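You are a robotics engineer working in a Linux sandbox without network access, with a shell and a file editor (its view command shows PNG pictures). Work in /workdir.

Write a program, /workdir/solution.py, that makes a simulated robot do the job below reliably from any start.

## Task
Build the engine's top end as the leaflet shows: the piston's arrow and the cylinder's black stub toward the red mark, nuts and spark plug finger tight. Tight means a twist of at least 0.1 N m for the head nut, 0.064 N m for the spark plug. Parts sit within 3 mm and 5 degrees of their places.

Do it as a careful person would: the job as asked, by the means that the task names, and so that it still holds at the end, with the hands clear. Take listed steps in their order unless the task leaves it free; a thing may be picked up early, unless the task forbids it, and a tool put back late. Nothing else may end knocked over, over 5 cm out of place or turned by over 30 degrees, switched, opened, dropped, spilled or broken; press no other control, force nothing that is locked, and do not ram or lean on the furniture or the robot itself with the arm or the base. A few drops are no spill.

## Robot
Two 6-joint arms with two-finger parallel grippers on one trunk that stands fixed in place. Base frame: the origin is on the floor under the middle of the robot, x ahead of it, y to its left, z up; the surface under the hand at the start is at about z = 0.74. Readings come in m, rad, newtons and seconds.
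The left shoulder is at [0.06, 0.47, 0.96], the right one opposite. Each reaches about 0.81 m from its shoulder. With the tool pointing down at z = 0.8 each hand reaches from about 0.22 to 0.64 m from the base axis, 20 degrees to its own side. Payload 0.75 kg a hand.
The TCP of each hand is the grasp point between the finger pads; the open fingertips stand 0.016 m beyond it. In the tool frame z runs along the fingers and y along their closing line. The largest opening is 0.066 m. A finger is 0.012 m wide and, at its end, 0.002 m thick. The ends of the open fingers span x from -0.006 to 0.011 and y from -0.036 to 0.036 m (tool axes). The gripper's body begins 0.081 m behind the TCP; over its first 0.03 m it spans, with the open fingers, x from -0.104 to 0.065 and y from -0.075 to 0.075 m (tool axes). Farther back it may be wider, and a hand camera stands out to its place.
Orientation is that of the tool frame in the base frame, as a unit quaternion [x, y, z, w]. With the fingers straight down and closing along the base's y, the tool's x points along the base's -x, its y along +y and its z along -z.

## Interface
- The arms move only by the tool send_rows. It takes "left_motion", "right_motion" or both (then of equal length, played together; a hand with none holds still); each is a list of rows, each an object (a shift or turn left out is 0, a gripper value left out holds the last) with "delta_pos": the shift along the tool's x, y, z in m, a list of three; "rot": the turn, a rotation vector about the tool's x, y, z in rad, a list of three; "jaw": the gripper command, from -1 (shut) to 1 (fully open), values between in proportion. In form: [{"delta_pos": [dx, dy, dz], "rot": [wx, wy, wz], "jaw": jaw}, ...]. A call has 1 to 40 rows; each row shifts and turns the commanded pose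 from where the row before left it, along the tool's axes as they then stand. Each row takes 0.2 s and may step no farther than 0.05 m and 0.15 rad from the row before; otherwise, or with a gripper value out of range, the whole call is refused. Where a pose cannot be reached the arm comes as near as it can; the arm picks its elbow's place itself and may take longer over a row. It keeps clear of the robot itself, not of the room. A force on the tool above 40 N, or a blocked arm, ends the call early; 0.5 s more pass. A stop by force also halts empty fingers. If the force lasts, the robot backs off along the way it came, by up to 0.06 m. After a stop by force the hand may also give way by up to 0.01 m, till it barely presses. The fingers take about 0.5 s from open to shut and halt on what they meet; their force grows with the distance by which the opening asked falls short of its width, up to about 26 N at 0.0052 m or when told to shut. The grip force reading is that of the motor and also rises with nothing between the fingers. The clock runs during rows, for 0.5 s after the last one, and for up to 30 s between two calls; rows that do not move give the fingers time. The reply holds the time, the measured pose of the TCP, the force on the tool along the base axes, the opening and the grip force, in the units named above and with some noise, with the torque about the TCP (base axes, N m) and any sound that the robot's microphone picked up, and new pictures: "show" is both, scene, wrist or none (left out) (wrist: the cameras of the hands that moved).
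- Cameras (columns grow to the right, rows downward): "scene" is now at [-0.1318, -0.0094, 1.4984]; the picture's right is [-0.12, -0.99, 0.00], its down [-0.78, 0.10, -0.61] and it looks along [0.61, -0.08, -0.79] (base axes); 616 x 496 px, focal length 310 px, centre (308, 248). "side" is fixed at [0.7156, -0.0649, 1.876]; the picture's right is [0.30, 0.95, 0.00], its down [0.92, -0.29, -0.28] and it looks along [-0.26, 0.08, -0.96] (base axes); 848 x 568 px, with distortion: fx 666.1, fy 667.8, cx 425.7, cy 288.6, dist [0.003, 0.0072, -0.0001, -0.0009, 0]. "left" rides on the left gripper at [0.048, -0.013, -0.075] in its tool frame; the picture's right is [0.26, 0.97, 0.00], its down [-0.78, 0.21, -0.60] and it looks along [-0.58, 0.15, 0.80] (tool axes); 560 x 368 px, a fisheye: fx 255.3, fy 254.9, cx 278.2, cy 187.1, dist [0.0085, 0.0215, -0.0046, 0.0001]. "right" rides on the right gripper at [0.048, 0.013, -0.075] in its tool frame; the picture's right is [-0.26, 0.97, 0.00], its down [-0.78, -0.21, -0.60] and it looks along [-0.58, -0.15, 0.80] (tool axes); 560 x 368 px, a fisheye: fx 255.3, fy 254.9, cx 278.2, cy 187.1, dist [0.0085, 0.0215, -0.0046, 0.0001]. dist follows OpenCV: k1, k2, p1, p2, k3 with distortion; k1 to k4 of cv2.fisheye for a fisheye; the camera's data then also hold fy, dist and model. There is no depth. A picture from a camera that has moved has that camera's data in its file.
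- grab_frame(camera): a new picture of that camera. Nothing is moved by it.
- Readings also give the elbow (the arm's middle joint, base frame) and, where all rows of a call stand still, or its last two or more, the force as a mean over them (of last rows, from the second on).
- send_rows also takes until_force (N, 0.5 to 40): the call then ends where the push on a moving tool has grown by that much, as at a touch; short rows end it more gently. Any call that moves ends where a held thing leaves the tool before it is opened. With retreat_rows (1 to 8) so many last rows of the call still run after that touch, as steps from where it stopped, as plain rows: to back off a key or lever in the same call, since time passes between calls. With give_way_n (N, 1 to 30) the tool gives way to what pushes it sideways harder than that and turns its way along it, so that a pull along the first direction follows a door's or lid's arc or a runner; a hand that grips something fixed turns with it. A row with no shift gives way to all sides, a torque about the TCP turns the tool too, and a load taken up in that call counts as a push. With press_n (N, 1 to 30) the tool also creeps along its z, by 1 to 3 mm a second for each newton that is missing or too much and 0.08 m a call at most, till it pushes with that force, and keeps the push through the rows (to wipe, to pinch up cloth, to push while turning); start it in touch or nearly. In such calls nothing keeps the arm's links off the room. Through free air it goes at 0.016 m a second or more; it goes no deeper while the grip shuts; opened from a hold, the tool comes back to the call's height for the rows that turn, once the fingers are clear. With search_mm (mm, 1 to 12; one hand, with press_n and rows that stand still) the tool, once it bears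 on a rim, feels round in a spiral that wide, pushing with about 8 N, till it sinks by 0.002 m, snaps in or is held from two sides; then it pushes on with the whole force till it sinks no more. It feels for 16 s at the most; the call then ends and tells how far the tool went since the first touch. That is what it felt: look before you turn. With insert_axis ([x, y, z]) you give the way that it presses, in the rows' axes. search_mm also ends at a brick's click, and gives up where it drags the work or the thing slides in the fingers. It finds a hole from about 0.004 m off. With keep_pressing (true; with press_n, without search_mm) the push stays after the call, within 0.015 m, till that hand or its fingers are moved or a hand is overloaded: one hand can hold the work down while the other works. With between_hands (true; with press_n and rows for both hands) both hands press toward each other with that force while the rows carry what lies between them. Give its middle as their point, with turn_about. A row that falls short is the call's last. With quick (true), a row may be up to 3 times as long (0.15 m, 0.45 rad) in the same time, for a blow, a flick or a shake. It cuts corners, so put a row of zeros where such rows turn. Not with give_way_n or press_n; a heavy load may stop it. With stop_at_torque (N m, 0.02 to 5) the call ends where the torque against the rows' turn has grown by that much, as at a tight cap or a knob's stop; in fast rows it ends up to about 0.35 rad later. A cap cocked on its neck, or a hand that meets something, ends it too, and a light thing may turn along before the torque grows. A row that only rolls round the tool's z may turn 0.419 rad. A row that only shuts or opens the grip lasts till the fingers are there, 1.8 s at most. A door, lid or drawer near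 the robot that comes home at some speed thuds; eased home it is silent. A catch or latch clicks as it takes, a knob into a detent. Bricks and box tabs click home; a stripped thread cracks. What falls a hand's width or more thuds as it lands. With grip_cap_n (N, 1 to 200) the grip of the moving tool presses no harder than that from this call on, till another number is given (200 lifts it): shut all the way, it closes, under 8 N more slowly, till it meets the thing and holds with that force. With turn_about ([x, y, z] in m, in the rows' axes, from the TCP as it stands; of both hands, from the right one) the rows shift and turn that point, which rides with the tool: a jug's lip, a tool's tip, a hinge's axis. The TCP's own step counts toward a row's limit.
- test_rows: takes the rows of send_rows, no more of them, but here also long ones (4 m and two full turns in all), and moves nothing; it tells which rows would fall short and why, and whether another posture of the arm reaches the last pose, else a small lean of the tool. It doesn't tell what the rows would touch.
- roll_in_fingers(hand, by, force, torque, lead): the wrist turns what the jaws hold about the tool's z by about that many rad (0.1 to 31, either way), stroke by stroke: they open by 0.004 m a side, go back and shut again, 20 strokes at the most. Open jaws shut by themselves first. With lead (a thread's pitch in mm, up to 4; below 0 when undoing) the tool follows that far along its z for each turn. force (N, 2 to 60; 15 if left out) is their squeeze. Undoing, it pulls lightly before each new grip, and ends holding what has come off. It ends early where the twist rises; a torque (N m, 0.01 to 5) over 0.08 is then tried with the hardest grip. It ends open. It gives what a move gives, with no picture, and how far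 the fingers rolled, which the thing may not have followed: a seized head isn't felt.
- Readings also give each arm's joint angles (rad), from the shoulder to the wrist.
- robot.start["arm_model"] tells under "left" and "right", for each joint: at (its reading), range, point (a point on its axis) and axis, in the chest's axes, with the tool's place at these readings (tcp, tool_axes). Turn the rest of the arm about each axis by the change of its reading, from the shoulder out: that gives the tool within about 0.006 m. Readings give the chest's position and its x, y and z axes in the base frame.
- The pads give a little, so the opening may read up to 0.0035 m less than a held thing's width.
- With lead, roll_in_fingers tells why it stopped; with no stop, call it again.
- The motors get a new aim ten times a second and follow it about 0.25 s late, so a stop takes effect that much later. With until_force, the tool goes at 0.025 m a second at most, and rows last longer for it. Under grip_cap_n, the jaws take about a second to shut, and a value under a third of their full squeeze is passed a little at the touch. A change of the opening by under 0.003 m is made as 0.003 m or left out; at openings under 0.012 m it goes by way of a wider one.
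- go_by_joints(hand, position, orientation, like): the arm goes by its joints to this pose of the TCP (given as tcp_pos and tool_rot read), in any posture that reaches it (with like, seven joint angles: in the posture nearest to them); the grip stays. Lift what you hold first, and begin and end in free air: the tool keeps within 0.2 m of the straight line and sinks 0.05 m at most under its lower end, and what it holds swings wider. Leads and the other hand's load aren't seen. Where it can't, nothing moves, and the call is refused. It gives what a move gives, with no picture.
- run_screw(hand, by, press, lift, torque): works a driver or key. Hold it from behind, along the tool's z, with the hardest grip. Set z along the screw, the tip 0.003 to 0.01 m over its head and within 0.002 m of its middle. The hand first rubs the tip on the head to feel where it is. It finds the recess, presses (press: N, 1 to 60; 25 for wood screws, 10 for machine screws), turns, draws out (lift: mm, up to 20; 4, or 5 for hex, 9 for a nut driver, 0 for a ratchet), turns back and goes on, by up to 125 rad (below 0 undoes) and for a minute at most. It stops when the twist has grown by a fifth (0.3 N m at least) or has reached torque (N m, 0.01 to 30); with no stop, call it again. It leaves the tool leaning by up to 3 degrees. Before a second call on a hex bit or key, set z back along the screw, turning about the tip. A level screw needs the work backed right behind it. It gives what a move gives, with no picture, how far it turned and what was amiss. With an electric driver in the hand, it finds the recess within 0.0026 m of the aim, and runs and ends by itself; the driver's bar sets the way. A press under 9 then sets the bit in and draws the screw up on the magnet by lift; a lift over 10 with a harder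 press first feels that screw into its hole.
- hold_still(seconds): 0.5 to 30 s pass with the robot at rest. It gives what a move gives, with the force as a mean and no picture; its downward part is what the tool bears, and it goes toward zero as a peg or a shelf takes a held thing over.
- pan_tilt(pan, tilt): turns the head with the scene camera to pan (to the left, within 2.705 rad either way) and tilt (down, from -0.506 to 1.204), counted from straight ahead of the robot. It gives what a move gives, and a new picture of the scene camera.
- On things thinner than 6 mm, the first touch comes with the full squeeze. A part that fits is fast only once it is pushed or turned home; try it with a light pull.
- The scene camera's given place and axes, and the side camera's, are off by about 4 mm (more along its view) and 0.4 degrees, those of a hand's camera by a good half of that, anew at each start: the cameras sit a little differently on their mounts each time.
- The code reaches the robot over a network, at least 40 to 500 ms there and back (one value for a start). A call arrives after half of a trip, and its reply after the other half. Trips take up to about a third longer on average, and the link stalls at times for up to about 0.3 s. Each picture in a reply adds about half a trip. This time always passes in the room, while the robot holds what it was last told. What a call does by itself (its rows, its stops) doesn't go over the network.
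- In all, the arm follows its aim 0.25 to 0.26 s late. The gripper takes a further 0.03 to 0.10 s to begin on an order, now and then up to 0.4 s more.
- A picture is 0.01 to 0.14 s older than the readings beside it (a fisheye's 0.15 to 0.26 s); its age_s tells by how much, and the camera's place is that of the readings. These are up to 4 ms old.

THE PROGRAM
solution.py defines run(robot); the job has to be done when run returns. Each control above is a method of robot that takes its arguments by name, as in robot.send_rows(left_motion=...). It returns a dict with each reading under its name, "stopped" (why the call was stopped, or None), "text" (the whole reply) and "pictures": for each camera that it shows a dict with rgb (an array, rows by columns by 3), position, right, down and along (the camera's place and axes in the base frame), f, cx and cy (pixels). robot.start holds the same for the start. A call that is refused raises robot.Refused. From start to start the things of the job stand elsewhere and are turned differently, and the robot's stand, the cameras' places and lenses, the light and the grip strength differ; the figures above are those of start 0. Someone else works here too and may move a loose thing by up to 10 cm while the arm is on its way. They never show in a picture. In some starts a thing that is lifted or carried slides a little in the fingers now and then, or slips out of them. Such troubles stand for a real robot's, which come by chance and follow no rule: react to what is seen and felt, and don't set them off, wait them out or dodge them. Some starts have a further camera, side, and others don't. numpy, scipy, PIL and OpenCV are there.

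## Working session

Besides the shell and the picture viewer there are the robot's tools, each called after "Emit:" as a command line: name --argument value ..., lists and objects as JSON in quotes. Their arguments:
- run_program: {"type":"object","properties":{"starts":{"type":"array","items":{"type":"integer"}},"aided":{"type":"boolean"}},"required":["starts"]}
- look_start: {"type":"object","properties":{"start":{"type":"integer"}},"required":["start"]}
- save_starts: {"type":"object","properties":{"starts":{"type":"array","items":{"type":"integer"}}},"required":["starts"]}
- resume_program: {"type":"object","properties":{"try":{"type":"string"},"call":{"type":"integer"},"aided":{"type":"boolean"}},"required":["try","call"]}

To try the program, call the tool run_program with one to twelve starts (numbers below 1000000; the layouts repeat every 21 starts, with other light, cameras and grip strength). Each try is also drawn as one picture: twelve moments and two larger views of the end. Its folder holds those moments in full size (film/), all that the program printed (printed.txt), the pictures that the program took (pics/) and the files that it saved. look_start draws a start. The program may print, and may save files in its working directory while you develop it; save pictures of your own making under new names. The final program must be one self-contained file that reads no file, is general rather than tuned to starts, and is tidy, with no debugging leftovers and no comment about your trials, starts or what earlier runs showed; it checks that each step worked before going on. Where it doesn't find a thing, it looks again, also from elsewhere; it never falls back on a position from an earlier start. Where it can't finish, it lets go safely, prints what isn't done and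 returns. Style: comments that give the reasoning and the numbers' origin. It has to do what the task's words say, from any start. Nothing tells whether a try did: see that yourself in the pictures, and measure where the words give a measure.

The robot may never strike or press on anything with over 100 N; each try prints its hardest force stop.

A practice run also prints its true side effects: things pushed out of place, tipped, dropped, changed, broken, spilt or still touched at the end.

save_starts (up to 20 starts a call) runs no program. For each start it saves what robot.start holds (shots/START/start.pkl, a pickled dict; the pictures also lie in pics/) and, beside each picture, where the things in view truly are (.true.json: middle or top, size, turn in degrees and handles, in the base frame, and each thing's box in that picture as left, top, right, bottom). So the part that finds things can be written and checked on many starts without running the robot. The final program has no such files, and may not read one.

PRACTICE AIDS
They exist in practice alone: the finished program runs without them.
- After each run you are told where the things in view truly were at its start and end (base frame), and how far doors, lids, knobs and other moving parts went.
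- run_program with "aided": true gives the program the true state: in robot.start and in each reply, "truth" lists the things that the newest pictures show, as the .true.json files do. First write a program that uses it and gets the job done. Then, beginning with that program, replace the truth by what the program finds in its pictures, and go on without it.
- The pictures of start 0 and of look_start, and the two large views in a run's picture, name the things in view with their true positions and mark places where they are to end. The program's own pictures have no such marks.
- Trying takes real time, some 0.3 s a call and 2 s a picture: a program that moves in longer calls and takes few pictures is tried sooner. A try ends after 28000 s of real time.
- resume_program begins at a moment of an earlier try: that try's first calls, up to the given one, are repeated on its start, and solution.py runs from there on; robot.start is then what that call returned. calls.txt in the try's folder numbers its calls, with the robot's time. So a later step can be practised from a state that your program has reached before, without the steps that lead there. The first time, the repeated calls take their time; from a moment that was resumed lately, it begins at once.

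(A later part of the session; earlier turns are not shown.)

```bash
cd /workdir; wc -l src/*; cat dev/build.sh; cat src/p_job.py
```

```text
   126 src/a_geom.py
   122 src/b_shape.py
   238 src/c_view.py
   228 src/d_parts.py
    73 src/e_arm.py
    94 src/f_belief.py
   154 src/g_motion.py
   301 src/h_rig.py
   125 src/j_spot.py
   289 src/k_find.py
   305 src/m_handle.py
   505 src/p_job.py
  2560 total
#!/bin/bash
# usage: build.sh "step step ..." [run snapname]
cd /workdir; cat src/[a-y]_*.py dev/harness.py ${MAIN:-dev/main.py} > solution.py
echo "TODO='$1'.split()" >> solution.py
if [ -n "$2" ]; then f=$(ls runs/$2/snap_$3_*.b64); n=${f##*_}; n=${n%.b64}; echo "RESUME=('$(cat $f)',$n)" >> solution.py; echo resume $2 call $n; fi
python -m py_compile solution.py && wc -l solution.py

# ----------------------------------------------------------------------------------------------
# Assembling.  Seats and targets are poses of a part in the engine's frame.
# ----------------------------------------------------------------------------------------------

PISTON_RADIUS = 17.7 * MM
# Where a part catches on a rim, it is tried so far to each side (mm) of where it seems to belong.
SEARCH = [(0, 0), (0, 0), (0, 0.9), (0, -0.9), (0.9, 0), (-0.9, 0)]
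SEATED_DOUBT = doubt(np.array([1, 1, 3]), np.array([4, 4, 2]))
GASKET_FACE = np.array([(x, y, SHEET) for x in range(-35, 36, 5) for y in range(-25, 26, 5)
                        if np.hypot(x, y) > 21 and np.hypot(abs(x) - 26, abs(y) - 20.5) > 6]) * MM


class Assembler(Handler):
    def goal_costs(self, arm, part, seats, way_in):
        """For each seat and grip: the cost of bringing a part there along the vector `way_in`, and
        of letting go of it.  Of a part that is held, only that grip counts."""
        held = arm.held is part
        tools = self.engine.T @ seats[:, None] @ (inv(part.local)[None] if held else part.kind.grips)
        tools, back = tools.reshape(-1, 1, 4, 4), -self.engine.T[:3, :3] @ way_in
        widths = np.tile([arm.width] if held else part.kind.widths, len(seats))
        obstacles = self.obstacles(arm, [part], other_arm=False)
        # The gaps come out too small beside edges, so a grip that is already made gets some grace.
        needed = -2.5 * MM if held else 0.5 * MM
        costs = posture_costs(arm, shifted(tools, np.outer([1, 0.6, 0.3, 0], back)), widths, obstacles,
                              needed=needed, weight=part.kind.weight)
        costs += 0.5 * posture_costs(arm, tools @ APPROACH, widths + RELEASE, obstacles, needed=needed - 2 * MM)
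        return costs.reshape(len(seats), -1)

    def bring(self, arm, part, seats, way_in, sights, then=()):
        """Fetches a part and holds it before the best of its seats, which it returns.  The other
        hand's camera is set to watch the points `sights` of the engine."""
        if arm.held is not part:
            self.fetch(part, arm, self.goal_costs(arm, part, seats, way_in).min(0) + part.kind.costs)
        self.check_hold(arm, self.shoot(arm))
        costs = self.goal_costs(arm, part, seats, way_in)[:, 0]
        note('bring', part.kind.name, costs.min())  #D
        if np.isinf(costs.min()):
            self.put_away(arm)
            raise Trouble("the %s can't reach its place as it is held" % part.kind.name)
        seat = seats[costs.argmin()]
        goal = joints_for(arm.side, self.holding_at(arm, shifted(seat, -way_in)))
        if self.gaps(arm, goal[None])[0] < 0.015:
            self.park(self.other(arm))
        self.travel(arm, goal)
        tool = self.holding_at(arm, seat)
        way = [shifted(tool, -share * self.engine.T[:3, :3] @ way_in) for share in (0.6, 0)]
        self.watch(arm, sights, way + [tool @ APPROACH[-1]] + [self.holding_at(arm, seat @ T) for T in then])
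        views = self.look_at_work(arm)
        self.check_hold(arm, views)
        self.check_stub(part, views)
        arm.way_out = self.holding_at(arm, shifted(seat, -way_in))
        return seat

    def watch(self, arm, sights, poses):
        """Sets the other hand to look at these points of the engine, out of the way of the poses
        that the working hand is to go through."""
        helper = self.other(arm)
        busy = [body for q in joints_for(arm.side, np.array(poses)) for body in arm.body(q)]
        self.open_hand(helper)
        cost, q = self.vantage(helper, carry(self.engine.T, sights), 0.15, 25 * DEG, avoid=busy)
        if np.isinf(cost):
            return self.park(helper)        # the working hand's own camera will do
        self.travel(helper, q)

    def look_at_work(self, arm):
        views = self.shoot(arm, self.other(arm))
        for view in views:
            self.track(view, self.engine, 0.38)
        self.track(views[1], arm, 0.55)
        return views

    def sighted(self, view, part):
        """Measures a part on the engine.  A gasket has the outline of what it lies on, so if it is
        in doubt its colour must be there too; the pin's few edges are spoilt by glare."""
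        if part.kind in GASKETS and part.trust < SURE:
            self.arrange(view, [part])
            face = carry(inv(view.T) @ part.T, GASKET_FACE)
            face = view.pixel(face[view.sees(face, 1 * MM)])
            tint = Tints(view, self.bounds, self.engine.T).maps[part.kind.colour].astype(np.float32)
            note('  colour', view.pic.get('name'), len(face), len(face) and sample(tint, face).mean())  #D
            if len(face) < 20 or sample(tint, face).mean() < 0.3:
                return False
        return self.track(view, part, 0.33 if part.kind is PIN else 0.4).good

    def examine(self, arm, part):
        """The pictures in which a part on the engine is seen, from other places if need be."""
        views = [view for view in self.look_at_work(arm) if self.sighted(view, part)]
        rays = []
        for slope in (35, 15, 55):
            if views:
                break
            self.park(self.other(arm))
            self.open_hand(arm)
            view = self.look_from(arm, carry(part.T, part.kind.skin), 0.115 + part.shape.radius, slope, rays)
            if view:
                rays.append(view.camera.T[:3, 2])
                self.track(view, self.engine, 0.38)
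                views = [view] * self.sighted(view, part)
        return views

    def check_stub(self, part, views):
        """Up here the cylinder's stub stands out clearly; if it is at the other end, so it is noted."""
        if part.kind is CYLINDER:  #D
            note('stub check', [self.stub_side(view, part) for view in views])  #D
        if part.kind is CYLINDER and sum(self.stub_side(view, part) for view in views) < -0.4:
            part.local = part.local @ HALF_TURN
            if part.parent in self.arms:
                part.parent.grasp = part.parent.grasp @ HALF_TURN
            raise Trouble('the cylinder is the wrong way round')

    def confirm(self, arm, part, seat, shift, angle):
        """Makes sure that a part that was let go is within this shift and angle of its seat."""
        views = self.examine(arm, part)
        if not views:
            part.set(part.T, LYING_DOUBT)
            part.trust = 0
            raise Trouble("the %s isn't to be seen on the engine" % part.kind.name)
        self.check_stub(part, views)
        off = apart(part, self.engine.T @ seat, part.kind.turns)
        note('placed', mmdeg(change_between(seat, part.local)), truth_off(self, part))  #D
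        if off[0] > shift or off[1] > angle:
            raise Trouble('the %s is %.1f mm and %.0f degrees off its seat'
                          % (part.kind.name, off[0] / MM, off[1] / DEG))

    def fell_into_place(self, arm, part, seat):
        """Whether a part that was lost over the engine has come to rest on its seat."""
        lost = part.T
        if part.trust or norm((part.middle - self.engine.T[:3, 3])[:2]) > 0.06:
            return False
        seat = inv(self.engine.T) @ nearest(self.engine.T @ seat @ part.kind.turns, lost)
        part.set(seat, SEATED_DOUBT, self.engine)
        part.trust = 1
        part.trust = SURE if self.examine(arm, part) else 0
        if not part.trust:
            part.set(lost, LYING_DOUBT)
        return part.trust > 0

    def holding_at(self, arm, target):
        """The tool's pose that puts the held part at a target."""
        return self.engine.T @ target @ inv(arm.held.local)

    def short_of(self, part, target):
        """The shift that would still take a part to a target."""
        return target[:3, 3] - (inv(self.engine.T) @ part.T)[:3, 3]

    def align(self, arm, target, toward, point=np.zeros(3)):
        """Holds the part at a target in free air, once the pictures agree that it is there."""
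        part = arm.held
        for _ in range(4):
            self.settle(arm, self.holding_at(arm, target), self.engine.T[:3, :3] @ toward,
                        point=carry(part.local, point), tries=4)
            self.check_hold(arm, self.look_at_work(arm))
            miss = carry(target, point) - carry(inv(self.engine.T) @ part.T, point)
            note('align', mmdeg(change_between(self.engine.T @ target, part.T)), truth_off(self, part))  #D
            if norm(miss - 0.6 * toward * (miss @ toward)) < 0.8 * MM:
                return

    def enter(self, arm, entry, toward, depth, point=np.zeros(3)):
        """Takes the held part past the pose `entry`, where it meets its guides, and `depth` in."""
        part, side = arm.held, np.cross(Y if toward[2] else Z, toward)
        for a, b in SEARCH:
            target = shifted(entry, (a * side + b * np.cross(toward, side)) * MM)
            self.align(arm, shifted(target, -0.004 * toward), toward, point)
            self.slide(arm, self.holding_at(arm, shifted(target, depth * toward)))
            short = self.short_of(part, shifted(target, depth * toward)) @ toward
            if short < 0.45 * depth:
                # The readings alone can't tell entering from sliding in the fingers.
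                self.check_hold(arm, self.look_at_work(arm))
                short = self.short_of(part, shifted(target, depth * toward)) @ toward
            note('enter', part.kind.name, (a, b), 'short', short / MM, mmdeg(change_between(self.engine.T @ entry, part.T)), truth_off(self, part))  #D
            if short < 0.45 * depth:
                return
            self.slide(arm, shifted(arm.T, self.engine.T[:3, :3] @ toward * -0.008))
        raise Trouble("the %s doesn't go in" % part.kind.name)

    def advance(self, arm, target, toward):
        """Takes the held part on along its guides; if it sticks it is pressed harder, and then
        tried a little to each side."""
        part, ahead, side = arm.held, self.engine.T[:3, :3] @ toward, np.cross(Y if toward[2] else Z, toward)
        for force, (a, b) in zip((0, 0, 3, 6, 4, 4, 4, 4), SEARCH[:2] + SEARCH):
            aside = (a * side + b * np.cross(toward, side)) * MM
            while True:
                before = self.short_of(part, target) @ toward
                step = min(before, 0.02)
                self.slide(arm, self.holding_at(arm, shifted(target, aside + (step - before) * toward)), force * ahead)
                short = self.short_of(part, target) @ toward
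                note('advance F', force, a, b, mmdeg(change_between(self.engine.T @ target, part.T)))  #D
                if short < 1.2 * MM or before - short < 0.4 * step:
                    break
            if short < 1.2 * MM or force:
                self.check_hold(arm, self.look_at_work(arm))
                if self.short_of(part, target) @ toward < 2.3 * MM:
                    return
            if force > 3:
                self.slide(arm, shifted(arm.T, -0.004 * ahead))
        raise Trouble('the %s sticks on its way in' % part.kind.name)

    def stack(self, part, seat_mm, entry_mm, drop_mm):
        """Puts a part on from above: it meets its guides at the height `entry_mm`, and is let go
        `drop_mm` over its seat."""
        arm, seat, rise = self.right, pose(seat_mm * MM * Z), (STUD_TOP + 12 - seat_mm - drop_mm) * MM
        if not self.fell_into_place(arm, part, seat):
            sights = np.array([(*stud, z) for stud in STUDS for z in (entry_mm - 10, entry_mm)]) * MM
            low = self.bring(arm, part, shifted(seat, drop_mm * MM * Z) @ part.kind.turns, -rise * Z, sights)
            seat = shifted(low, -drop_mm * MM * Z)
            self.settle(arm, arm.way_out, -Z, 2 * MM, tries=3)
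            self.enter(arm, shifted(seat, (entry_mm - seat_mm) * MM * Z), -Z, 0.008)
            self.advance(arm, low, -Z)
            note('sunk', mmdeg(change_between(self.engine.T @ seat, part.T)), truth_off(self, part))  #D
            self.let_go(arm, seat, SEATED_DOUBT, self.engine)
        # A gasket may hang on the studs; the next part takes it down.
        self.confirm(arm, part, seat, *((0.012, 15 * DEG) if part.kind in GASKETS else (2.8 * MM, 4.5 * DEG)))

    def fit_pin(self, pin, piston):
        """From the robot's side: as far as the fingers can follow it, then on with their tips."""
        arm = self.left
        toward = Y * np.sign(self.engine.T[0, 1])
        home = pose(EYE * MM * Z, rz(np.pi / 2))
        started = shifted(home, -0.0175 * toward)
        if pin.parent is not self.engine and not self.fell_into_place(arm, pin, started):
            sights = np.array([(x, -20 * toward[1], EYE + z) for x in (-5, 5) for z in (-5, 5)]) * MM
            low = self.bring(arm, pin, started @ PIN.turns, 0.032 * toward, sights)
            for view in self.look_at_work(arm):
                self.track(view, piston)
            hole = carry(piston.local, PIN_HOLE * MM * Z - PISTON_RADIUS * toward)
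            note('hole', hole / MM, mmdeg(change_between(pose((0, 0, (EYE - PIN_HOLE) * MM)), piston.local)))  #D
            self.enter(arm, pose(hole - 0.016 * toward, low[:3, :3]), toward, 0.007, 0.016 * toward @ low[:3, :3])
            self.advance(arm, low, toward)
            note('pin in', mmdeg(change_between(self.engine.T @ low, pin.T)), truth_off(self, pin), truth_off(self, piston))  #D
            self.let_go(arm, low, doubt(1.5, 2), self.engine)
            self.confirm(arm, pin, low, 0.008, 12 * DEG)
        self.push_pin(arm, pin, toward)
        pin.set(home, doubt(1, 1), self.engine)
        piston.loosen(doubt(0.7, 1))
        self.examine(arm, piston)
        note('pushed', truth_off(self, pin), truth_off(self, piston))  #D

    def push_pin(self, arm, pin, toward):
        """Pushes with a corner of the shut fingers, which follows the pin into the piston's hole."""
        ahead = self.engine.T[:3, :3] @ toward
        end = pin.T[:3, 3] - 0.016 * ahead
        last = carry(self.engine.T, EYE * MM * Z - 0.016 * toward)
        R = np.array([swing(X, ahead) @ rx(roll * DEG) @ ry(-pitch * DEG) @ rz(flip) @ DOWN
                      for roll in range(-90, 91, 15) for pitch in (40, 50, 60) for flip in (0, np.pi)])
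        corners = np.insert(FINGER[:2], 1, 0, axis=1) * MM
        corner = corners[np.argmax(corners @ (ahead @ R).T, axis=0)]
        tools = pose(-np.einsum('nij,nj->ni', R, corner), R)
        poses = np.stack([shifted(tools, p) for p in (end - 0.025 * ahead, end, last - 0.005 * ahead)], 1)
        costs = posture_costs(arm, poses, 0.0, self.obstacles(arm, [pin]), needed=1 * MM)
        k = np.argmin(costs + 0.5 * np.linalg.norm(joints_for(arm.side, poses[:, 0]) - arm.true_q, axis=1))
        if np.isinf(costs[k]):
            self.park(self.other(arm))
            raise Trouble("the fingers can't get at the pin")
        self.jaw(arm, 0)
        self.travel(arm, joints_for(arm.side, poses[k, 0]))
        arm.way_out = poses[k, 0]
        for back in (0.015, 0.005):
            self.settle(arm, shifted(tools[k], end - back * ahead), ahead, point=corner[k])
            for view in self.look_at_work(arm):
                self.track(view, pin)
            end = pin.T[:3, 3] - 0.016 * ahead
        for force in (0, 3, 6, 10):
            self.slide(arm, shifted(tools[k], last), force * ahead)
            short = (last - carry(arm.T, corner[k])) @ ahead
            note('push', force, (last - carry(arm.T, corner[k])) / MM)  #D
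            if short < 0.8 * MM:
                break
        self.back_off(arm)
        # The pin is 3.4 mm shorter than the piston is wide, and has to end within it.
        if short > 1.5 * MM:
            pin.set(shifted(pose(EYE * MM * Z, rz(np.pi / 2)), -short * toward), doubt(2, 1), self.engine)
            raise Trouble("the pin doesn't go home")


# ----------------------------------------------------------------------------------------------
# Threads.  So far from its shoulder the hand can't stand upright, so it leans and swings round
# the thread's axis, stroke by stroke.
# ----------------------------------------------------------------------------------------------

HEADINGS = -np.arange(0, 360, 10) * DEG     # clockwise, as the threads run
PITCH = 1.25 * MM
SWING_ROOM = 0.009      # the fingers stand so much wider than the flats while they swing back
# When the part is tight, its corners force the fingers apart; against their full squeeze that
# takes about 0.3 N m, well over what is asked and no more than fingers can do.
CAM = 0.7 * MM


def arc(first, last, step=7.5 * DEG):
    return np.linspace(first, last, max(round(abs(first - last) / step), 1) + 1)[1:]


class Screwer(Assembler):
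    def stroke_costs(self, arm, part, places, grips, widths):
        """For strokes of a sixth and of a third of a turn, each first heading and each grip: the
        cost of turning a part at these places."""
        tools = np.stack([self.engine.T @ T @ pose(R=rz(HEADINGS))[:, None] @ grips for T in places], 2)
        costs = posture_costs(arm, tools.reshape(-1, len(places), 4, 4), np.tile(widths + SWING_ROOM, len(HEADINGS)),
                              self.obstacles(arm, [part], other_arm=False), needed=-1 * MM)
        costs = costs.reshape(len(HEADINGS), -1)
        q = joints_for(arm.side, tools[:, :, 0])
        costs[np.abs(np.roll(q, -1, 0) - q).max(2) > 0.6] = np.inf
        return np.array([np.max([np.roll(costs, -k, 0) for k in range(steps + 1)], axis=0) + extra
                         for steps, extra in ((6, 1.5), (12, 0.0))])

    def swing_rows(self, arm, tools, pace):
        return arm.rows_along(joints_for(arm.side, np.array(tools)), pace)

    def start_thread(self, arm, part, top):
        """Sets a part on its thread and gives it a first turn; a light pull shows if it has taken."""
        kind = part.kind
        if arm.held is not part:
            self.fetch(part, arm, self.stroke_costs(arm, part, [top], kind.grips, kind.widths).min((0, 1)) + kind.costs)
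        self.check_hold(arm, self.shoot(arm))
        costs = self.stroke_costs(arm, part, [top], inv(part.local)[None], np.array([arm.width]))
        if np.isinf(costs.min()):
            self.put_away(arm)
            raise Trouble("the %s can't be turned as it is held" % kind.name)
        long, k, _ = np.unravel_index(costs.argmin(), costs.shape)
        note('first stroke', costs.min(), long, HEADINGS[k] / DEG)  #D
        entry, turns = top @ pose(R=rz(HEADINGS[k])), pose(R=rz(arc(0, -60 * DEG * (1 + long))))
        sights = top[:3, 3] + np.outer([-0.003, 0.003, 0.012], Z) + 0.012 * Y
        self.bring(arm, part, entry[None], -0.025 * Z, sights, turns[3::4])
        for a, b in SEARCH:
            target = shifted(entry, np.array([a, b, 0]) * MM)
            self.align(arm, shifted(target, 0.004 * Z), -Z)
            low = shifted(target, -0.005 * Z)
            self.slide(arm, self.holding_at(arm, low))
            note('set on', mmdeg(change_between(self.engine.T @ entry, part.T)))  #D
            self.send({arm: self.swing_rows(arm, self.holding_at(arm, low @ turns), 0.6) + [{}]})
            note('turned', mmdeg(change_between(self.engine.T @ entry, part.T)), arm.opening)  #D
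            self.slide(arm, self.holding_at(arm, shifted(entry, 0.005 * Z) @ turns[-1]))
            self.check_hold(arm, self.look_at_work(arm))
            note('pulled', mmdeg(change_between(self.engine.T @ entry, part.T)), truth_off(self, part), arm.opening)  #D
            seen = inv(self.engine.T) @ part.T
            if seen[2, 3] < top[2, 3] + 1 * MM and norm((seen - top)[:2, 3]) < 2.5 * MM:
                return self.let_go(arm, pose(np.r_[top[:2, 3], seen[2, 3]], rz(heading(seen[:3, 0]))),
                                   doubt(np.array([0.4, 0.4, 1]), np.array([0.5, 0.5, 3])), self.engine)
            self.slide(arm, shifted(arm.T, 0.004 * Z))
            self.send({arm: self.swing_rows(arm, self.holding_at(arm, shifted(entry, 0.009 * Z) @ turns[::-1]), 0.6)})
        self.back_off(arm)
        self.put_away(arm)
        raise Trouble("the %s's thread doesn't take" % kind.name)

    def run_down(self, arm, part, seat, height):
        """Turns a part down its thread by its flats, at this height on it, until it is tight;
        returns the twist that the wrist felt."""
        kind, width = part.kind, part.kind.widths[0]
        options = np.array([g[0] for g in grips([(0, 0, height)], [0], PITCHES, 2, 0)])
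        costs = self.stroke_costs(arm, part, [pose(part.local[:3, 3]), seat], options, np.full(len(options), width))
        if np.isinf(costs.min()):
            raise Trouble('no room to turn the %s' % kind.name)
        long, k, g = np.unravel_index(costs.argmin(), costs.shape)
        note('strokes', costs.min(), long, HEADINGS[k] / DEG, grip_name(options[g]))  #D
        first, last = HEADINGS[k], HEADINGS[k] - (1 + long) * 60 * DEG

        def tool(angle, down=0.0):
            return self.engine.T @ pose(np.r_[seat[:2, 3], part.local[2, 3] - down], rz(angle)) @ options[g]

        def flats_at():
            return first + 12 * DEG - (first + 12 * DEG - heading(part.local[:3, 0])) % (60 * DEG)

        start, poses = flats_at(), np.array([tool(a) for a in np.linspace(first, last, 5)])
        self.jaw(arm, width + SWING_ROOM)
        if self.gaps(arm, joints_for(arm.side, poses @ APPROACH[-1])).min() < 0.015:
            self.park(self.other(arm))
        self.travel(arm, joints_for(arm.side, tool(start) @ APPROACH[-1]))
        self.watch(arm, part.local[:3, 3] + np.outer([0, 0.006, 0.012], Z) + 0.012 * Y, poses)
        arm.way_out = arm.T
        self.settle(arm, tool(start) @ APPROACH[1], tool(start)[:3, 2], 1 * MM)
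        for view in self.look_at_work(arm):
            self.track(view, part)
        self.settle(arm, tool(start), tool(start)[:3, 2], 1 * MM, tries=3)
        free, cammed = [], 0
        for stroke in range(60):
            # Near the seat the opening is read every 15 degrees, before a corner can get through.
            left = part.local[2, 3] - seat[2, 3]
            rows, at, twists, least, forced = [{'jaw': -1.0}], start, [], np.inf, False
            log = []  #D
            for stop in arc(start, last, 15 * DEG) if left < 1.8 * MM or cammed else [last]:
                rows += self.swing_rows(arm, [tool(a, 0.5 * MM) for a in arc(at, stop)], 1.0)
                ended = self.send({arm: rows}, grip_cap_n=200)
                rows, at, least = [], stop, min(least, arm.opening)
                twists.append(arm.torque @ arm.T[:3, 2] / arm.T[2, 2])
                log.append('%.1f/%.2f' % (arm.opening / MM, twists[-1]))  #D
                astray = norm(change_between(tool(at), arm.T)[:2]) > 4 * MM
                forced = not ended or astray or arm.opening > min(least, width - PAD_GIVE + 0.3 * MM) + CAM
                if forced:
                    break
            note('stroke', stroke, ' '.join(log), 'end', mmdeg(change_between(tool(at), arm.T)), 'left %.1f' % (left / MM), 'FORCED' * int(forced), truth_off(self, part)[:34])  #D
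            twist = max(twists) - np.median(free or [0])
            free += twists * (not forced)
            down = 0 if forced else (start - at) / (2 * np.pi) * PITCH
            part.local = pose(np.r_[seat[:2, 3], max(part.local[2, 3] - down, seat[2, 3] - 0.5 * MM)], rz(at))
            part.loosen(doubt(np.array([0.02, 0.02, 0.2 + forced]), np.array([0.1, 0.1, 2 + 10 * forced])))
            ajar = [{'jaw': jaw_value(width + SWING_ROOM)}]
            if forced:
                self.relax(arm)
                self.send({arm: ajar})
                arm.way_out = tool(at) @ APPROACH[-1]
                self.back_off(arm)
                for view in self.look_at_work(arm):
                    self.track(view, part)
                cammed += 1
                note('forced', twist, cammed, mmdeg(change_between(seat, part.local)), truth_off(self, part))  #D
                if part.local[2, 3] < seat[2, 3] + 2 * MM and (twist > 0.17 or cammed > 2):
                    return twist
                if cammed > 4:
                    raise Trouble('the %s binds on its thread' % kind.name)
                start = flats_at()
                self.travel(arm, joints_for(arm.side, tool(start) @ APPROACH[-1]))
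                arm.way_out = arm.T
                self.settle(arm, tool(start), tool(start)[:3, 2], 1 * MM, tries=3)
                continue
            start, back = first, [tool(a) for a in arc(last, first)]
            self.send({arm: ajar + self.swing_rows(arm, back[:-1], 1.0) + self.swing_rows(arm, back[-1:], 0.4) + [{}]})
            arm.aim = arm.aim - 0.5 * (arm.meant - arm.true_q)
            if stroke % 4 == 0:
                for view in self.look_at_work(arm):
                    self.track(view, part)
            if norm(change_between(tool(first), arm.T)[:3]) > 2 * MM:
                self.slide(arm, tool(first))
        raise Trouble('the %s never gets tight' % kind.name)

    def screw(self, part, at, top_mm, seat_mm, height_mm):
        if part.parent is not self.engine:
            self.start_thread(self.right, part, pose(np.r_[at, top_mm] * MM))
        twist = self.run_down(self.right, part, pose(np.r_[at, seat_mm] * MM), height_mm)
        print('%s tightened with about %.2f N m' % (part.kind.name, twist))


# ----------------------------------------------------------------------------------------------
# The job, in the leaflet's order.
# ----------------------------------------------------------------------------------------------

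ATTEMPTS = 6
HEAD_SEAT = DECK + 2 * SHEET + 54


class Job(Screwer):
    def get_ready(self):
        self.survey()
        for arm in self.arms:
            self.calibrate(arm)
        self.search(self.parts, 16)

    def fit_nut(self, stud):
        """Goes on with the nut that is in hand or on this stud, or else takes the handiest."""
        def cost(nut):
            if nut.parent is self.engine:
                return -2 if norm(nut.local[:2, 3] / MM - stud) < 5 else np.inf
            if nut.parent is not None:
                return -1
            return abs(norm(nut.middle - SHOULDER['right']) - 0.45) + 0.2 * (nut.T[2, 2] < 0.8) + (not nut.trust)
        nut = min((part for part in self.parts if part.kind is NUT), key=cost)
        self.screw(nut, stud, STUD_TOP, HEAD_SEAT + HEAD_TOP, 13)

    def steps(self):
        """The gaskets and the piston drop their last few mm, for the fingers can't follow them to
        the deck; the others are pressed home.  The nuts are tightened crosswise."""
        part = self.part
        return [
            ('finding the parts', self.get_ready),
            ('the base gasket', lambda: self.stack(part(BASE_GASKET), DECK, STUD_TOP, 8)),
            ('the piston', lambda: self.stack(part(PISTON), EYE - PIN_HOLE, EYE + 8.6, 4.5)),
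            ('the wrist pin', lambda: self.fit_pin(part(PIN), part(PISTON))),
            ('the cylinder', lambda: self.stack(part(CYLINDER), DECK + SHEET, STUD_TOP, -1)),
            ('the head gasket', lambda: self.stack(part(HEAD_GASKET), HEAD_SEAT - SHEET, STUD_TOP, 8)),
            ('the head', lambda: self.stack(part(HEAD), HEAD_SEAT, STUD_TOP, -1)),
            *(('head nut %d' % (n + 1), lambda k=k: self.fit_nut(STUDS[k])) for n, k in enumerate((0, 3, 1, 2))),
            ('the spark plug', lambda: self.screw(part(PLUG), (0, 0), HEAD_SEAT + BOSS,
                                                  HEAD_SEAT + BOSS - PLUG_THREAD, 23))]

    def attempt(self, step, attempts=ATTEMPTS):
        """Tries a step until it works; each new try begins clear of the work."""
        for _ in range(attempts):
            try:
                for arm in self.arms:
                    self.back_off(arm)
                step()
                return True
            except (Trouble, self.robot.Refused) as trouble:
                print('trouble:', trouble)
                note('TROUBLE', trouble)  #D
        return False

    def clear_off(self, arm):
        if arm.held is not None:
            self.put_away(arm)
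        if arm.held is not None:
            self.put_away(arm, anywhere=True)
        self.park(arm)

    def run(self):
        steps = self.steps()
        while steps and self.attempt(steps[0][1]):
            print('done:', steps.pop(0)[0])
        for arm in self.arms:
            self.attempt(lambda: self.clear_off(arm), 3)
        if steps:
            print('not done:', ', '.join(name for name, _ in steps))


def run(robot):
    Job(robot).run()
```

```bash
cd /workdir; cat src/m_handle.py
```

```text
# ----------------------------------------------------------------------------------------------
# Handling: choosing a grip, taking, putting down and handing over.  A grip is named by its number
# in the part's kind, and each way of doing something has a cost, infinite if it can't be done.
# ----------------------------------------------------------------------------------------------

APPROACH = pose(-np.outer([0, 0.012, 0.028, 0.05], Z))      # a grip, and the hand's way to it
# How well a part's place in the fingers is known, in the tool's axes at the fingertips.  The pads
# centre and align it; if it slides, it shifts along them and swings about their closing line.
GRIP_DOUBT = doubt(np.array([0.9, 0.4, 0.9]), np.array([1.0, 1.2, 1.0]))
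SLIDE_DOUBT = doubt(np.array([4, 0.4, 4]), np.array([2, 12, 2]))
RELEASE = 0.005         # the fingers open by so much to let go
PAD_GIVE = 0.8 * MM     # by so much the opening reads less than the width of what is held
GASKETS = (BASE_GASKET, HEAD_GASKET)


def posture_costs(arm, poses, opening, obstacles, load=None, needed=-2 * MM, weight=0.0):
    """The cost of each row of tool poses (many rows, a few poses each); infinite if one of them is
    out of reach or too near to something.  As a last resort a finger may brush by."""
    q = joints_for(arm.side, poses)
    costs = arm.strain(q, weight).max(1)
    costs[np.abs(np.diff(q, axis=1)).max((1, 2), initial=0) > 0.9] = np.inf
    opening = np.broadcast_to(opening, len(poses))
    for k in range(poses.shape[1]):
        ok = np.flatnonzero(np.isfinite(costs))
        if len(ok):
            gap = clearance(arm.side, q[ok, k], opening[ok], obstacles, load, 0.008)
            costs[ok] += np.where(gap < needed, np.inf, (1 - gap / 0.008) ** 2 + np.maximum(1 - gap / 0.0015, 0) ** 2)
    return costs


def resting(shape, spot, turns):
    """Poses of a shape that lies on the table with its middle over a spot."""
    poses = pose(spot, turns) @ pose(-shape.middle * [1, 1, 0])
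    poses[:, :2, 3] += spot[:2] - carry(poses, shape.middle[None])[:, 0, :2]
    return shifted(poses, np.outer(TABLE - carry(poses, shape.corners)[..., 2].min(1), Z))


class Plan:
    """To take a part with an arm and a grip, and to put it down at `place`, if there is one."""

    def __init__(self, cost=np.inf, arm=None, grip=None, place=None):
        self.cost, self.arm, self.grip, self.place = cost, arm, grip, place

    def __lt__(self, other):
        return self.cost < other.cost


class Handler(Finder):
    def pick_costs(self, arm, part, T, grips=slice(None), obstacles=None):
        """Of taking a part that lies at T with each of these grips."""
        if obstacles is None:
            obstacles = self.obstacles(arm, [part], other_arm=False)
        kind = part.kind
        tool = T @ kind.grips[grips]
        poses = np.concatenate([tool[:, None] @ APPROACH, shifted(tool, 0.025 * Z)[:, None]], 1)
        costs = posture_costs(arm, poses, kind.openings[grips], obstacles + [(kind.walls, T)], weight=kind.weight)
        ok = np.isfinite(costs)
        costs[ok] += 0.5 * posture_costs(arm, poses[ok, :1], kind.widths[grips][ok], obstacles)
        return costs + kind.costs[grips]

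    def reach_for(self, arm, part, k):
        """Brings the open fingers round a part, looking at it anew on the way in, and shuts them."""
        kind, grip = part.kind, part.kind.grips[k]
        self.jaw(arm, kind.openings[k])
        self.travel(arm, joints_for(arm.side, part.T @ grip @ APPROACH[-1]))
        toward, arm.way_out = (part.T @ grip)[:3, 2], part.T @ grip @ APPROACH[-1]
        for back, within in ((0.04, 4 * MM), (0.016, 1 * MM)):
            self.settle(arm, part.T @ grip @ pose(-back * Z), toward, within, tries=3)
            if not self.track(*self.shoot(arm), part, 0.36).good and part.parent is None:
                part.trust = 1
                raise Trouble("the %s isn't where it was" % kind.name)
        if norm(change_between(part.T @ grip @ pose(-back * Z), arm.T)[:2]) > 2 * MM:
            self.settle(arm, part.T @ grip @ pose(-back * Z), toward, 1 * MM, tries=3)
        self.settle(arm, part.T @ grip, toward, 0.9 * MM, tries=3)
        off = mmdeg(change_between(part.T @ grip, arm.T))  #D
        self.jaw(arm, 0, kind.squeeze)
        self.send({arm: [{}] * 2})
        note('grip', kind.name, arm.side, grip_name(grip), 'width', arm.opening, 'off', off, mmdeg(change_between(part.T @ grip, arm.T)), truth_off(self, part))  #D
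        if not -0.0045 < arm.opening - kind.widths[k] < 0.003:
            self.jaw(arm, kind.openings[k])
            raise Trouble('the fingers missed the %s' % kind.name)
        pad = pose(TIP)
        off = change_between(grip @ pad, inv(part.T) @ arm.T @ pad) * [1, 0, 1, 0, 1, 0]
        arm.held, arm.grasp, arm.width = part, pad @ inv(nudged(grip @ pad, off)), kind.widths[k]
        self.take_as_held(arm, GRIP_DOUBT)

    def take_as_held(self, arm, cov):
        arm.held.set(arm.grasp, doubt_at(cov, pose(-TIP) @ arm.grasp), arm)

    def take(self, arm, part, k):
        """Lifts a part straight up, and off the studs if it is on them; a stretched arm lifts a
        heavy one by its shoulder alone."""
        self.park(self.other(arm))
        rise = max(0.02, (STUD_TOP + 8) * MM - part.local[2, 3]) if part.parent is self.engine else 0.02
        self.reach_for(arm, part, k)
        if arm.q[2] < STRETCHED and arm.weight > 1 and rise == 0.02:
            arm.way_out = None
            return self.send({arm: arm.rows_along([arm.meant - np.eye(6)[1] * 0.07], 2 * GENTLE)})
        lifted = shifted(arm.T, rise * Z)
        arm.way_out = shifted(lifted, 0.012 * Z) @ pose(-0.025 * Z)
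        self.slide(arm, lifted, pace=2 * GENTLE)
        self.back_off(arm)

    def back_off(self, arm):
        goal, arm.way_out = arm.way_out, None
        if goal is not None:
            self.slide(arm, goal, pace=2.5 * GENTLE)

    def let_go(self, arm, T, cov, parent=None):
        """Opens the fingers on a part that now has the pose T, and backs away from it."""
        part, arm.held = arm.held, None
        self.relax(arm)
        self.jaw(arm, arm.width + RELEASE, part.kind.squeeze)
        part.set(T, cov, parent)
        arm.way_out = arm.T @ APPROACH[-1]
        self.back_off(arm)

    def check_hold(self, arm, views):
        """Finds the held part in the fingers anew: as it was gripped, unless it has clearly slid."""
        part, flats = arm.held, arm.held.kind.widths.min()
        if part.kind is NUT and flats < arm.width and arm.opening + PAD_GIVE < (arm.width + flats) / 2:
            # Held over its corners, the hexagon has rolled onto its flats.
            arm.grasp, arm.width = arm.grasp @ pose(R=rz(30 * DEG)), flats

        def suppose(cov, order):
            self.take_as_held(arm, cov)
            for view in order:
                self.track(view, part, 0.33)

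        def support(guess):
            """How well one and the same pose fits all pictures; glare may mislead in one."""
            with self.belief.supposing():
                suppose(*guess)
                fits = [self.measure(view, part) for view in views]
            return np.average([fit.score for fit in fits], weights=[min(fit.count, 60) + 1 for fit in fits])

        guesses = [(GRIP_DOUBT, views), (SLIDE_DOUBT, views), (SLIDE_DOUBT, views[::-1])][:1 + len(views)]
        DEV['quiet'] = True  #D
        scores = np.array([support(guess) for guess in guesses])
        DEV['quiet'] = False  #D
        slid = scores.max() > max(scores[0] + 0.12, 0.45)
        suppose(*guesses[scores.argmax() * slid])
        note('  hold', scores, 'SLID' * int(slid), mmdeg(change_between(arm.grasp, part.local)))  #D
        if slid:
            arm.grasp = part.local

    def hand_over(self, part, goal_costs):
        """From the left hand to the right, in the air before the engine; each holds one end."""
        left, right, kind = self.left, self.right, part.kind
        self.check_hold(left, self.shoot(left))
        places = np.array([pose((x, y, z), rz(a * DEG)) for x in (0.3, 0.36) for y in (-0.04, 0.04)
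                           for z in (0.91, 0.98) for a in (-115, -90, -65, 65, 90, 115)])
        tools = places @ inv(part.local)
        room = self.obstacles(left, other_arm=False)
        costs = posture_costs(left, tools[:, None], left.opening, room, carry(part.local, kind.skin), 0.007)
        costs += 60 * (FAR - clearance('left', joints_for('left', tools), left.opening, room))
        wanted, plan = cheapest(goal_costs, 200), Plan()
        for k in cheapest(costs, 8):
            obstacles = room + left.body(joints_for('left', tools[k]))
            total = costs[k] + goal_costs[wanted] + self.pick_costs(right, part, places[k], wanted, obstacles)
            plan = min(plan, Plan(total.min(), right, wanted[total.argmin()], tools[k]))
        note('hand over', plan.cost)  #D
        if np.isinf(plan.cost):
            self.put_away(left)
            raise Trouble('no way to hand over the %s' % kind.name)
        self.park(right)
        self.travel(left, joints_for('left', plan.place))
        self.check_hold(left, self.shoot(left))
        self.reach_for(right, part, plan.grip)
        left.held, left.way_out, right.way_out = None, left.T @ pose(-0.06 * Z), None
        self.jaw(left, FULL_OPENING)
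        self.back_off(left)

    def free_spots(self, part, arms, shunned=None):
        """Places on the bare table to put a part down on, the best first."""
        radius = np.hypot(*(part.shape.corners - part.shape.middle)[:, :2].T).max()
        radius = part.shape.radius if part.kind is PLUG else radius
        spots = np.array([(x, y, TABLE) for x in np.arange(self.bounds[0, 0] + max(radius, 0.04), 0.62, 0.02)
                          for y in np.arange(-0.5, self.bounds[1, 1] - radius, 0.02)])
        gaps = np.min([shape.distance(carry(inv(T), spots + 0.004 * Z), 0.12)
                       for shape, T in self.obstacles(self.right, [part], other_arm=False)], axis=0) - radius
        if shunned is not None:
            gaps = np.minimum(gaps, np.linalg.norm(spots - shunned.middle, axis=1) - 0.13)
        reach = [np.linalg.norm(spots[:, :2] - SHOULDER[a.side][:2], axis=1) for a in arms]
        costs = sum((np.abs(r - 0.42) / 0.15) ** 2 for r in reach) - np.minimum(gaps, 0.05) / 0.025
        chosen = []
        for k in np.argsort(costs):
            if gaps[k] > 0.003 and len(chosen) < 8 and all(norm(spots[k] - s) > 0.035 for s in chosen):
                chosen.append(spots[k])
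        return chosen

    def relay(self, arm, part, costs, taker, goal_costs, shunned=None):
        """The best plan to move a part so that the hand `taker` can then take it as the goal asks."""
        plan, few, wanted = Plan(), cheapest(costs, 100), cheapest(goal_costs, 100)
        # The plug can't stand.  What lies on its side may have to be turned round first, and a
        # nut on its head is righted by way of its side.
        up = part.T[:3, 2]
        lies = [] if part.kind is PLUG or up[2] < -0.7 else [np.eye(3)]
        if up[2] < 0.7:
            lies += [swing(up, unit(up * [1, 1, 0])) @ part.T[:3, :3] if up[2] > -0.7 else rx(np.pi / 2)]
        for rank, spot in enumerate(self.free_spots(part, (arm, taker), shunned) if len(few) else ()):
            if plan.cost < 2.5 + 0.6 * rank:
                break
            for T in resting(part.shape, spot, np.vstack([spun(15) @ R for R in lies])):
                after = (self.pick_costs(taker, part, T, wanted) + goal_costs[wanted]).min() + 0.2 * rank
                if after + costs.min() < plan.cost:
                    total = after + costs[few] + self.pick_costs(arm, part, T, few)
                    plan = min(plan, Plan(total.min(), arm, few[total.argmin()], T))
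        return plan

    def put(self, arm, T):
        """Sets the held part down."""
        part = arm.held
        self.travel(arm, joints_for(arm.side, shifted(T, 0.035 * Z) @ inv(part.local)))
        self.check_hold(arm, self.shoot(arm))
        self.settle(arm, shifted(T, 0.016 * Z) @ inv(part.local), -Z, 2 * MM, tries=3)
        self.slide(arm, shifted(T, -0.003 * Z) @ inv(part.local))
        note('put at', mmdeg(change_between(T, part.T)))  #D
        self.let_go(arm, T, doubt(np.array([3, 3, 1]), np.array([1, 1, 4])))

    def put_away(self, arm, anywhere=False):
        """Puts the held part down wherever it can be taken again; a gasket goes back on its
        blocks, for it can't be pinched off the table.  It stays in the hand if there is no place."""
        part = arm.held
        if part.kind in GASKETS and not anywhere:
            board = self.boards[GASKETS.index(part.kind)]
            places = board.T @ pose(np.r_[GASKET_REST, BOARD + 12] * MM) @ part.kind.turns
        else:
            turns = np.vstack(part.kind.rests[:, None, :3, :3] @ part.kind.turns[:6, :3, :3])
            turns = np.vstack([turns, spun(6)]) if part.kind is not PLUG else turns
            places = np.vstack([resting(part.shape, spot, turns) for spot in self.free_spots(part, [arm])[:4]])
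        tools = (places @ inv(part.local))[:, None]
        costs = posture_costs(arm, np.concatenate([tools @ APPROACH, shifted(tools, 0.035 * Z)], 1), arm.width + RELEASE,
                              self.obstacles(arm, other_arm=False)) + 3 * (1 - places[:, 2, 2])
        if np.isfinite(costs.min()):
            self.park(self.other(arm))
            self.put(arm, places[costs.argmin()])

    def plan(self, part, taker, goal_costs, enough):
        """How to get a part toward the hand `taker`: at once, or by way of the table or the other hand."""
        kind, helper = part.kind, self.other(taker)
        costs = {arm: self.pick_costs(arm, part, part.T) for arm in self.arms}
        direct = costs[taker] + goal_costs
        plan = Plan(direct.min(), taker, direct.argmin())
        if kind in GASKETS:
            if plan.cost > 12:
                # To be handed over, it is held by one end, with the hand leaning 43 degrees out.
                at, lean = kind.grips[:, 0, :] @ np.r_[TIP, 1], -kind.grips[:, 0, 2]
                ends = costs[helper] + np.where((at * lean > 0) & (np.abs(at) > 0.6 * np.abs(at).max()),
                                                8 * (np.abs(lean) - 0.68) ** 2, 100)
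                plan = min(plan, Plan(ends.min(), helper, ends.argmin()))
        elif plan.cost > enough:
            moved = min(self.relay(arm, part, costs[arm], taker, goal_costs) for arm in self.arms)
            for arm in self.arms:
                # What can only be taken badly may have to be brought near first, for a better grip.
                if 3 < costs[arm].min() < min(plan, moved).cost - goal_costs.min() - 6:
                    moved = min(moved, self.relay(arm, part, costs[arm] + goal_costs.min() + 4, arm, kind.costs))
            plan = moved if moved.cost + 1 < plan.cost else plan
        note('plan', kind.name, 'direct', direct.min(), goal_costs.min(), [round(float(c.min()), 1) for c in costs.values()], '->', plan.cost, plan.arm and plan.arm.side, plan.place is not None and (plan.place[:3, 3], round(heading(plan.place[:3, 0]) / DEG)), truth_off(self, part))  #D
        return plan

    def make_room(self, part, taker, goal_costs):
        """Moves a loose neighbour that is in the way of every grip; tells whether there was one."""
        for other in sorted(self.loose, key=lambda other: norm(other.middle - part.middle)):
            if other is not part and other.kind not in GASKETS and norm(other.middle - part.middle) < 0.16:
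                other.trust = 0
                helps = np.isfinite(self.plan(part, taker, goal_costs, 10).cost)
                other.trust = 1
                if helps:
                    self.locate(other)
                    plan = min(self.relay(arm, other, self.pick_costs(arm, other, other.T), self.right,
                                          other.kind.costs, shunned=part) for arm in self.arms)
                    if np.isfinite(plan.cost):
                        self.take(plan.arm, other, plan.grip)
                        self.put(plan.arm, plan.place)
                        return True
        return False

    def fetch(self, part, taker, goal_costs):
        """Gets a part into the hand `taker` with a grip that suits the goal."""
        if np.isinf(goal_costs).all():
            raise Trouble('no grip brings the %s to its place' % part.kind.name)
        for arm in self.arms:
            if arm.held is part and part.kind in GASKETS and arm is self.left:
                return self.hand_over(part, goal_costs)
            if arm.held is not None:
                self.put_away(arm)
            if arm.held is not None:
                raise Trouble('no place to put the %s down' % arm.held.kind.name)
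        enough = goal_costs.min() + 3
        for _ in range(5):
            if part.parent is None:
                self.locate(part)
            plan = self.plan(part, taker, goal_costs, enough)
            if np.isinf(plan.cost):
                if self.make_room(part, taker, goal_costs):
                    continue
                raise Trouble('no grip on the %s' % part.kind.name)
            self.take(plan.arm, part, plan.grip)
            if plan.place is None:
                return plan.arm is taker or self.hand_over(part, goal_costs)
            self.put(plan.arm, plan.place)
            enough = plan.cost + 3
        raise Trouble('the %s never lies right' % part.kind.name)
```

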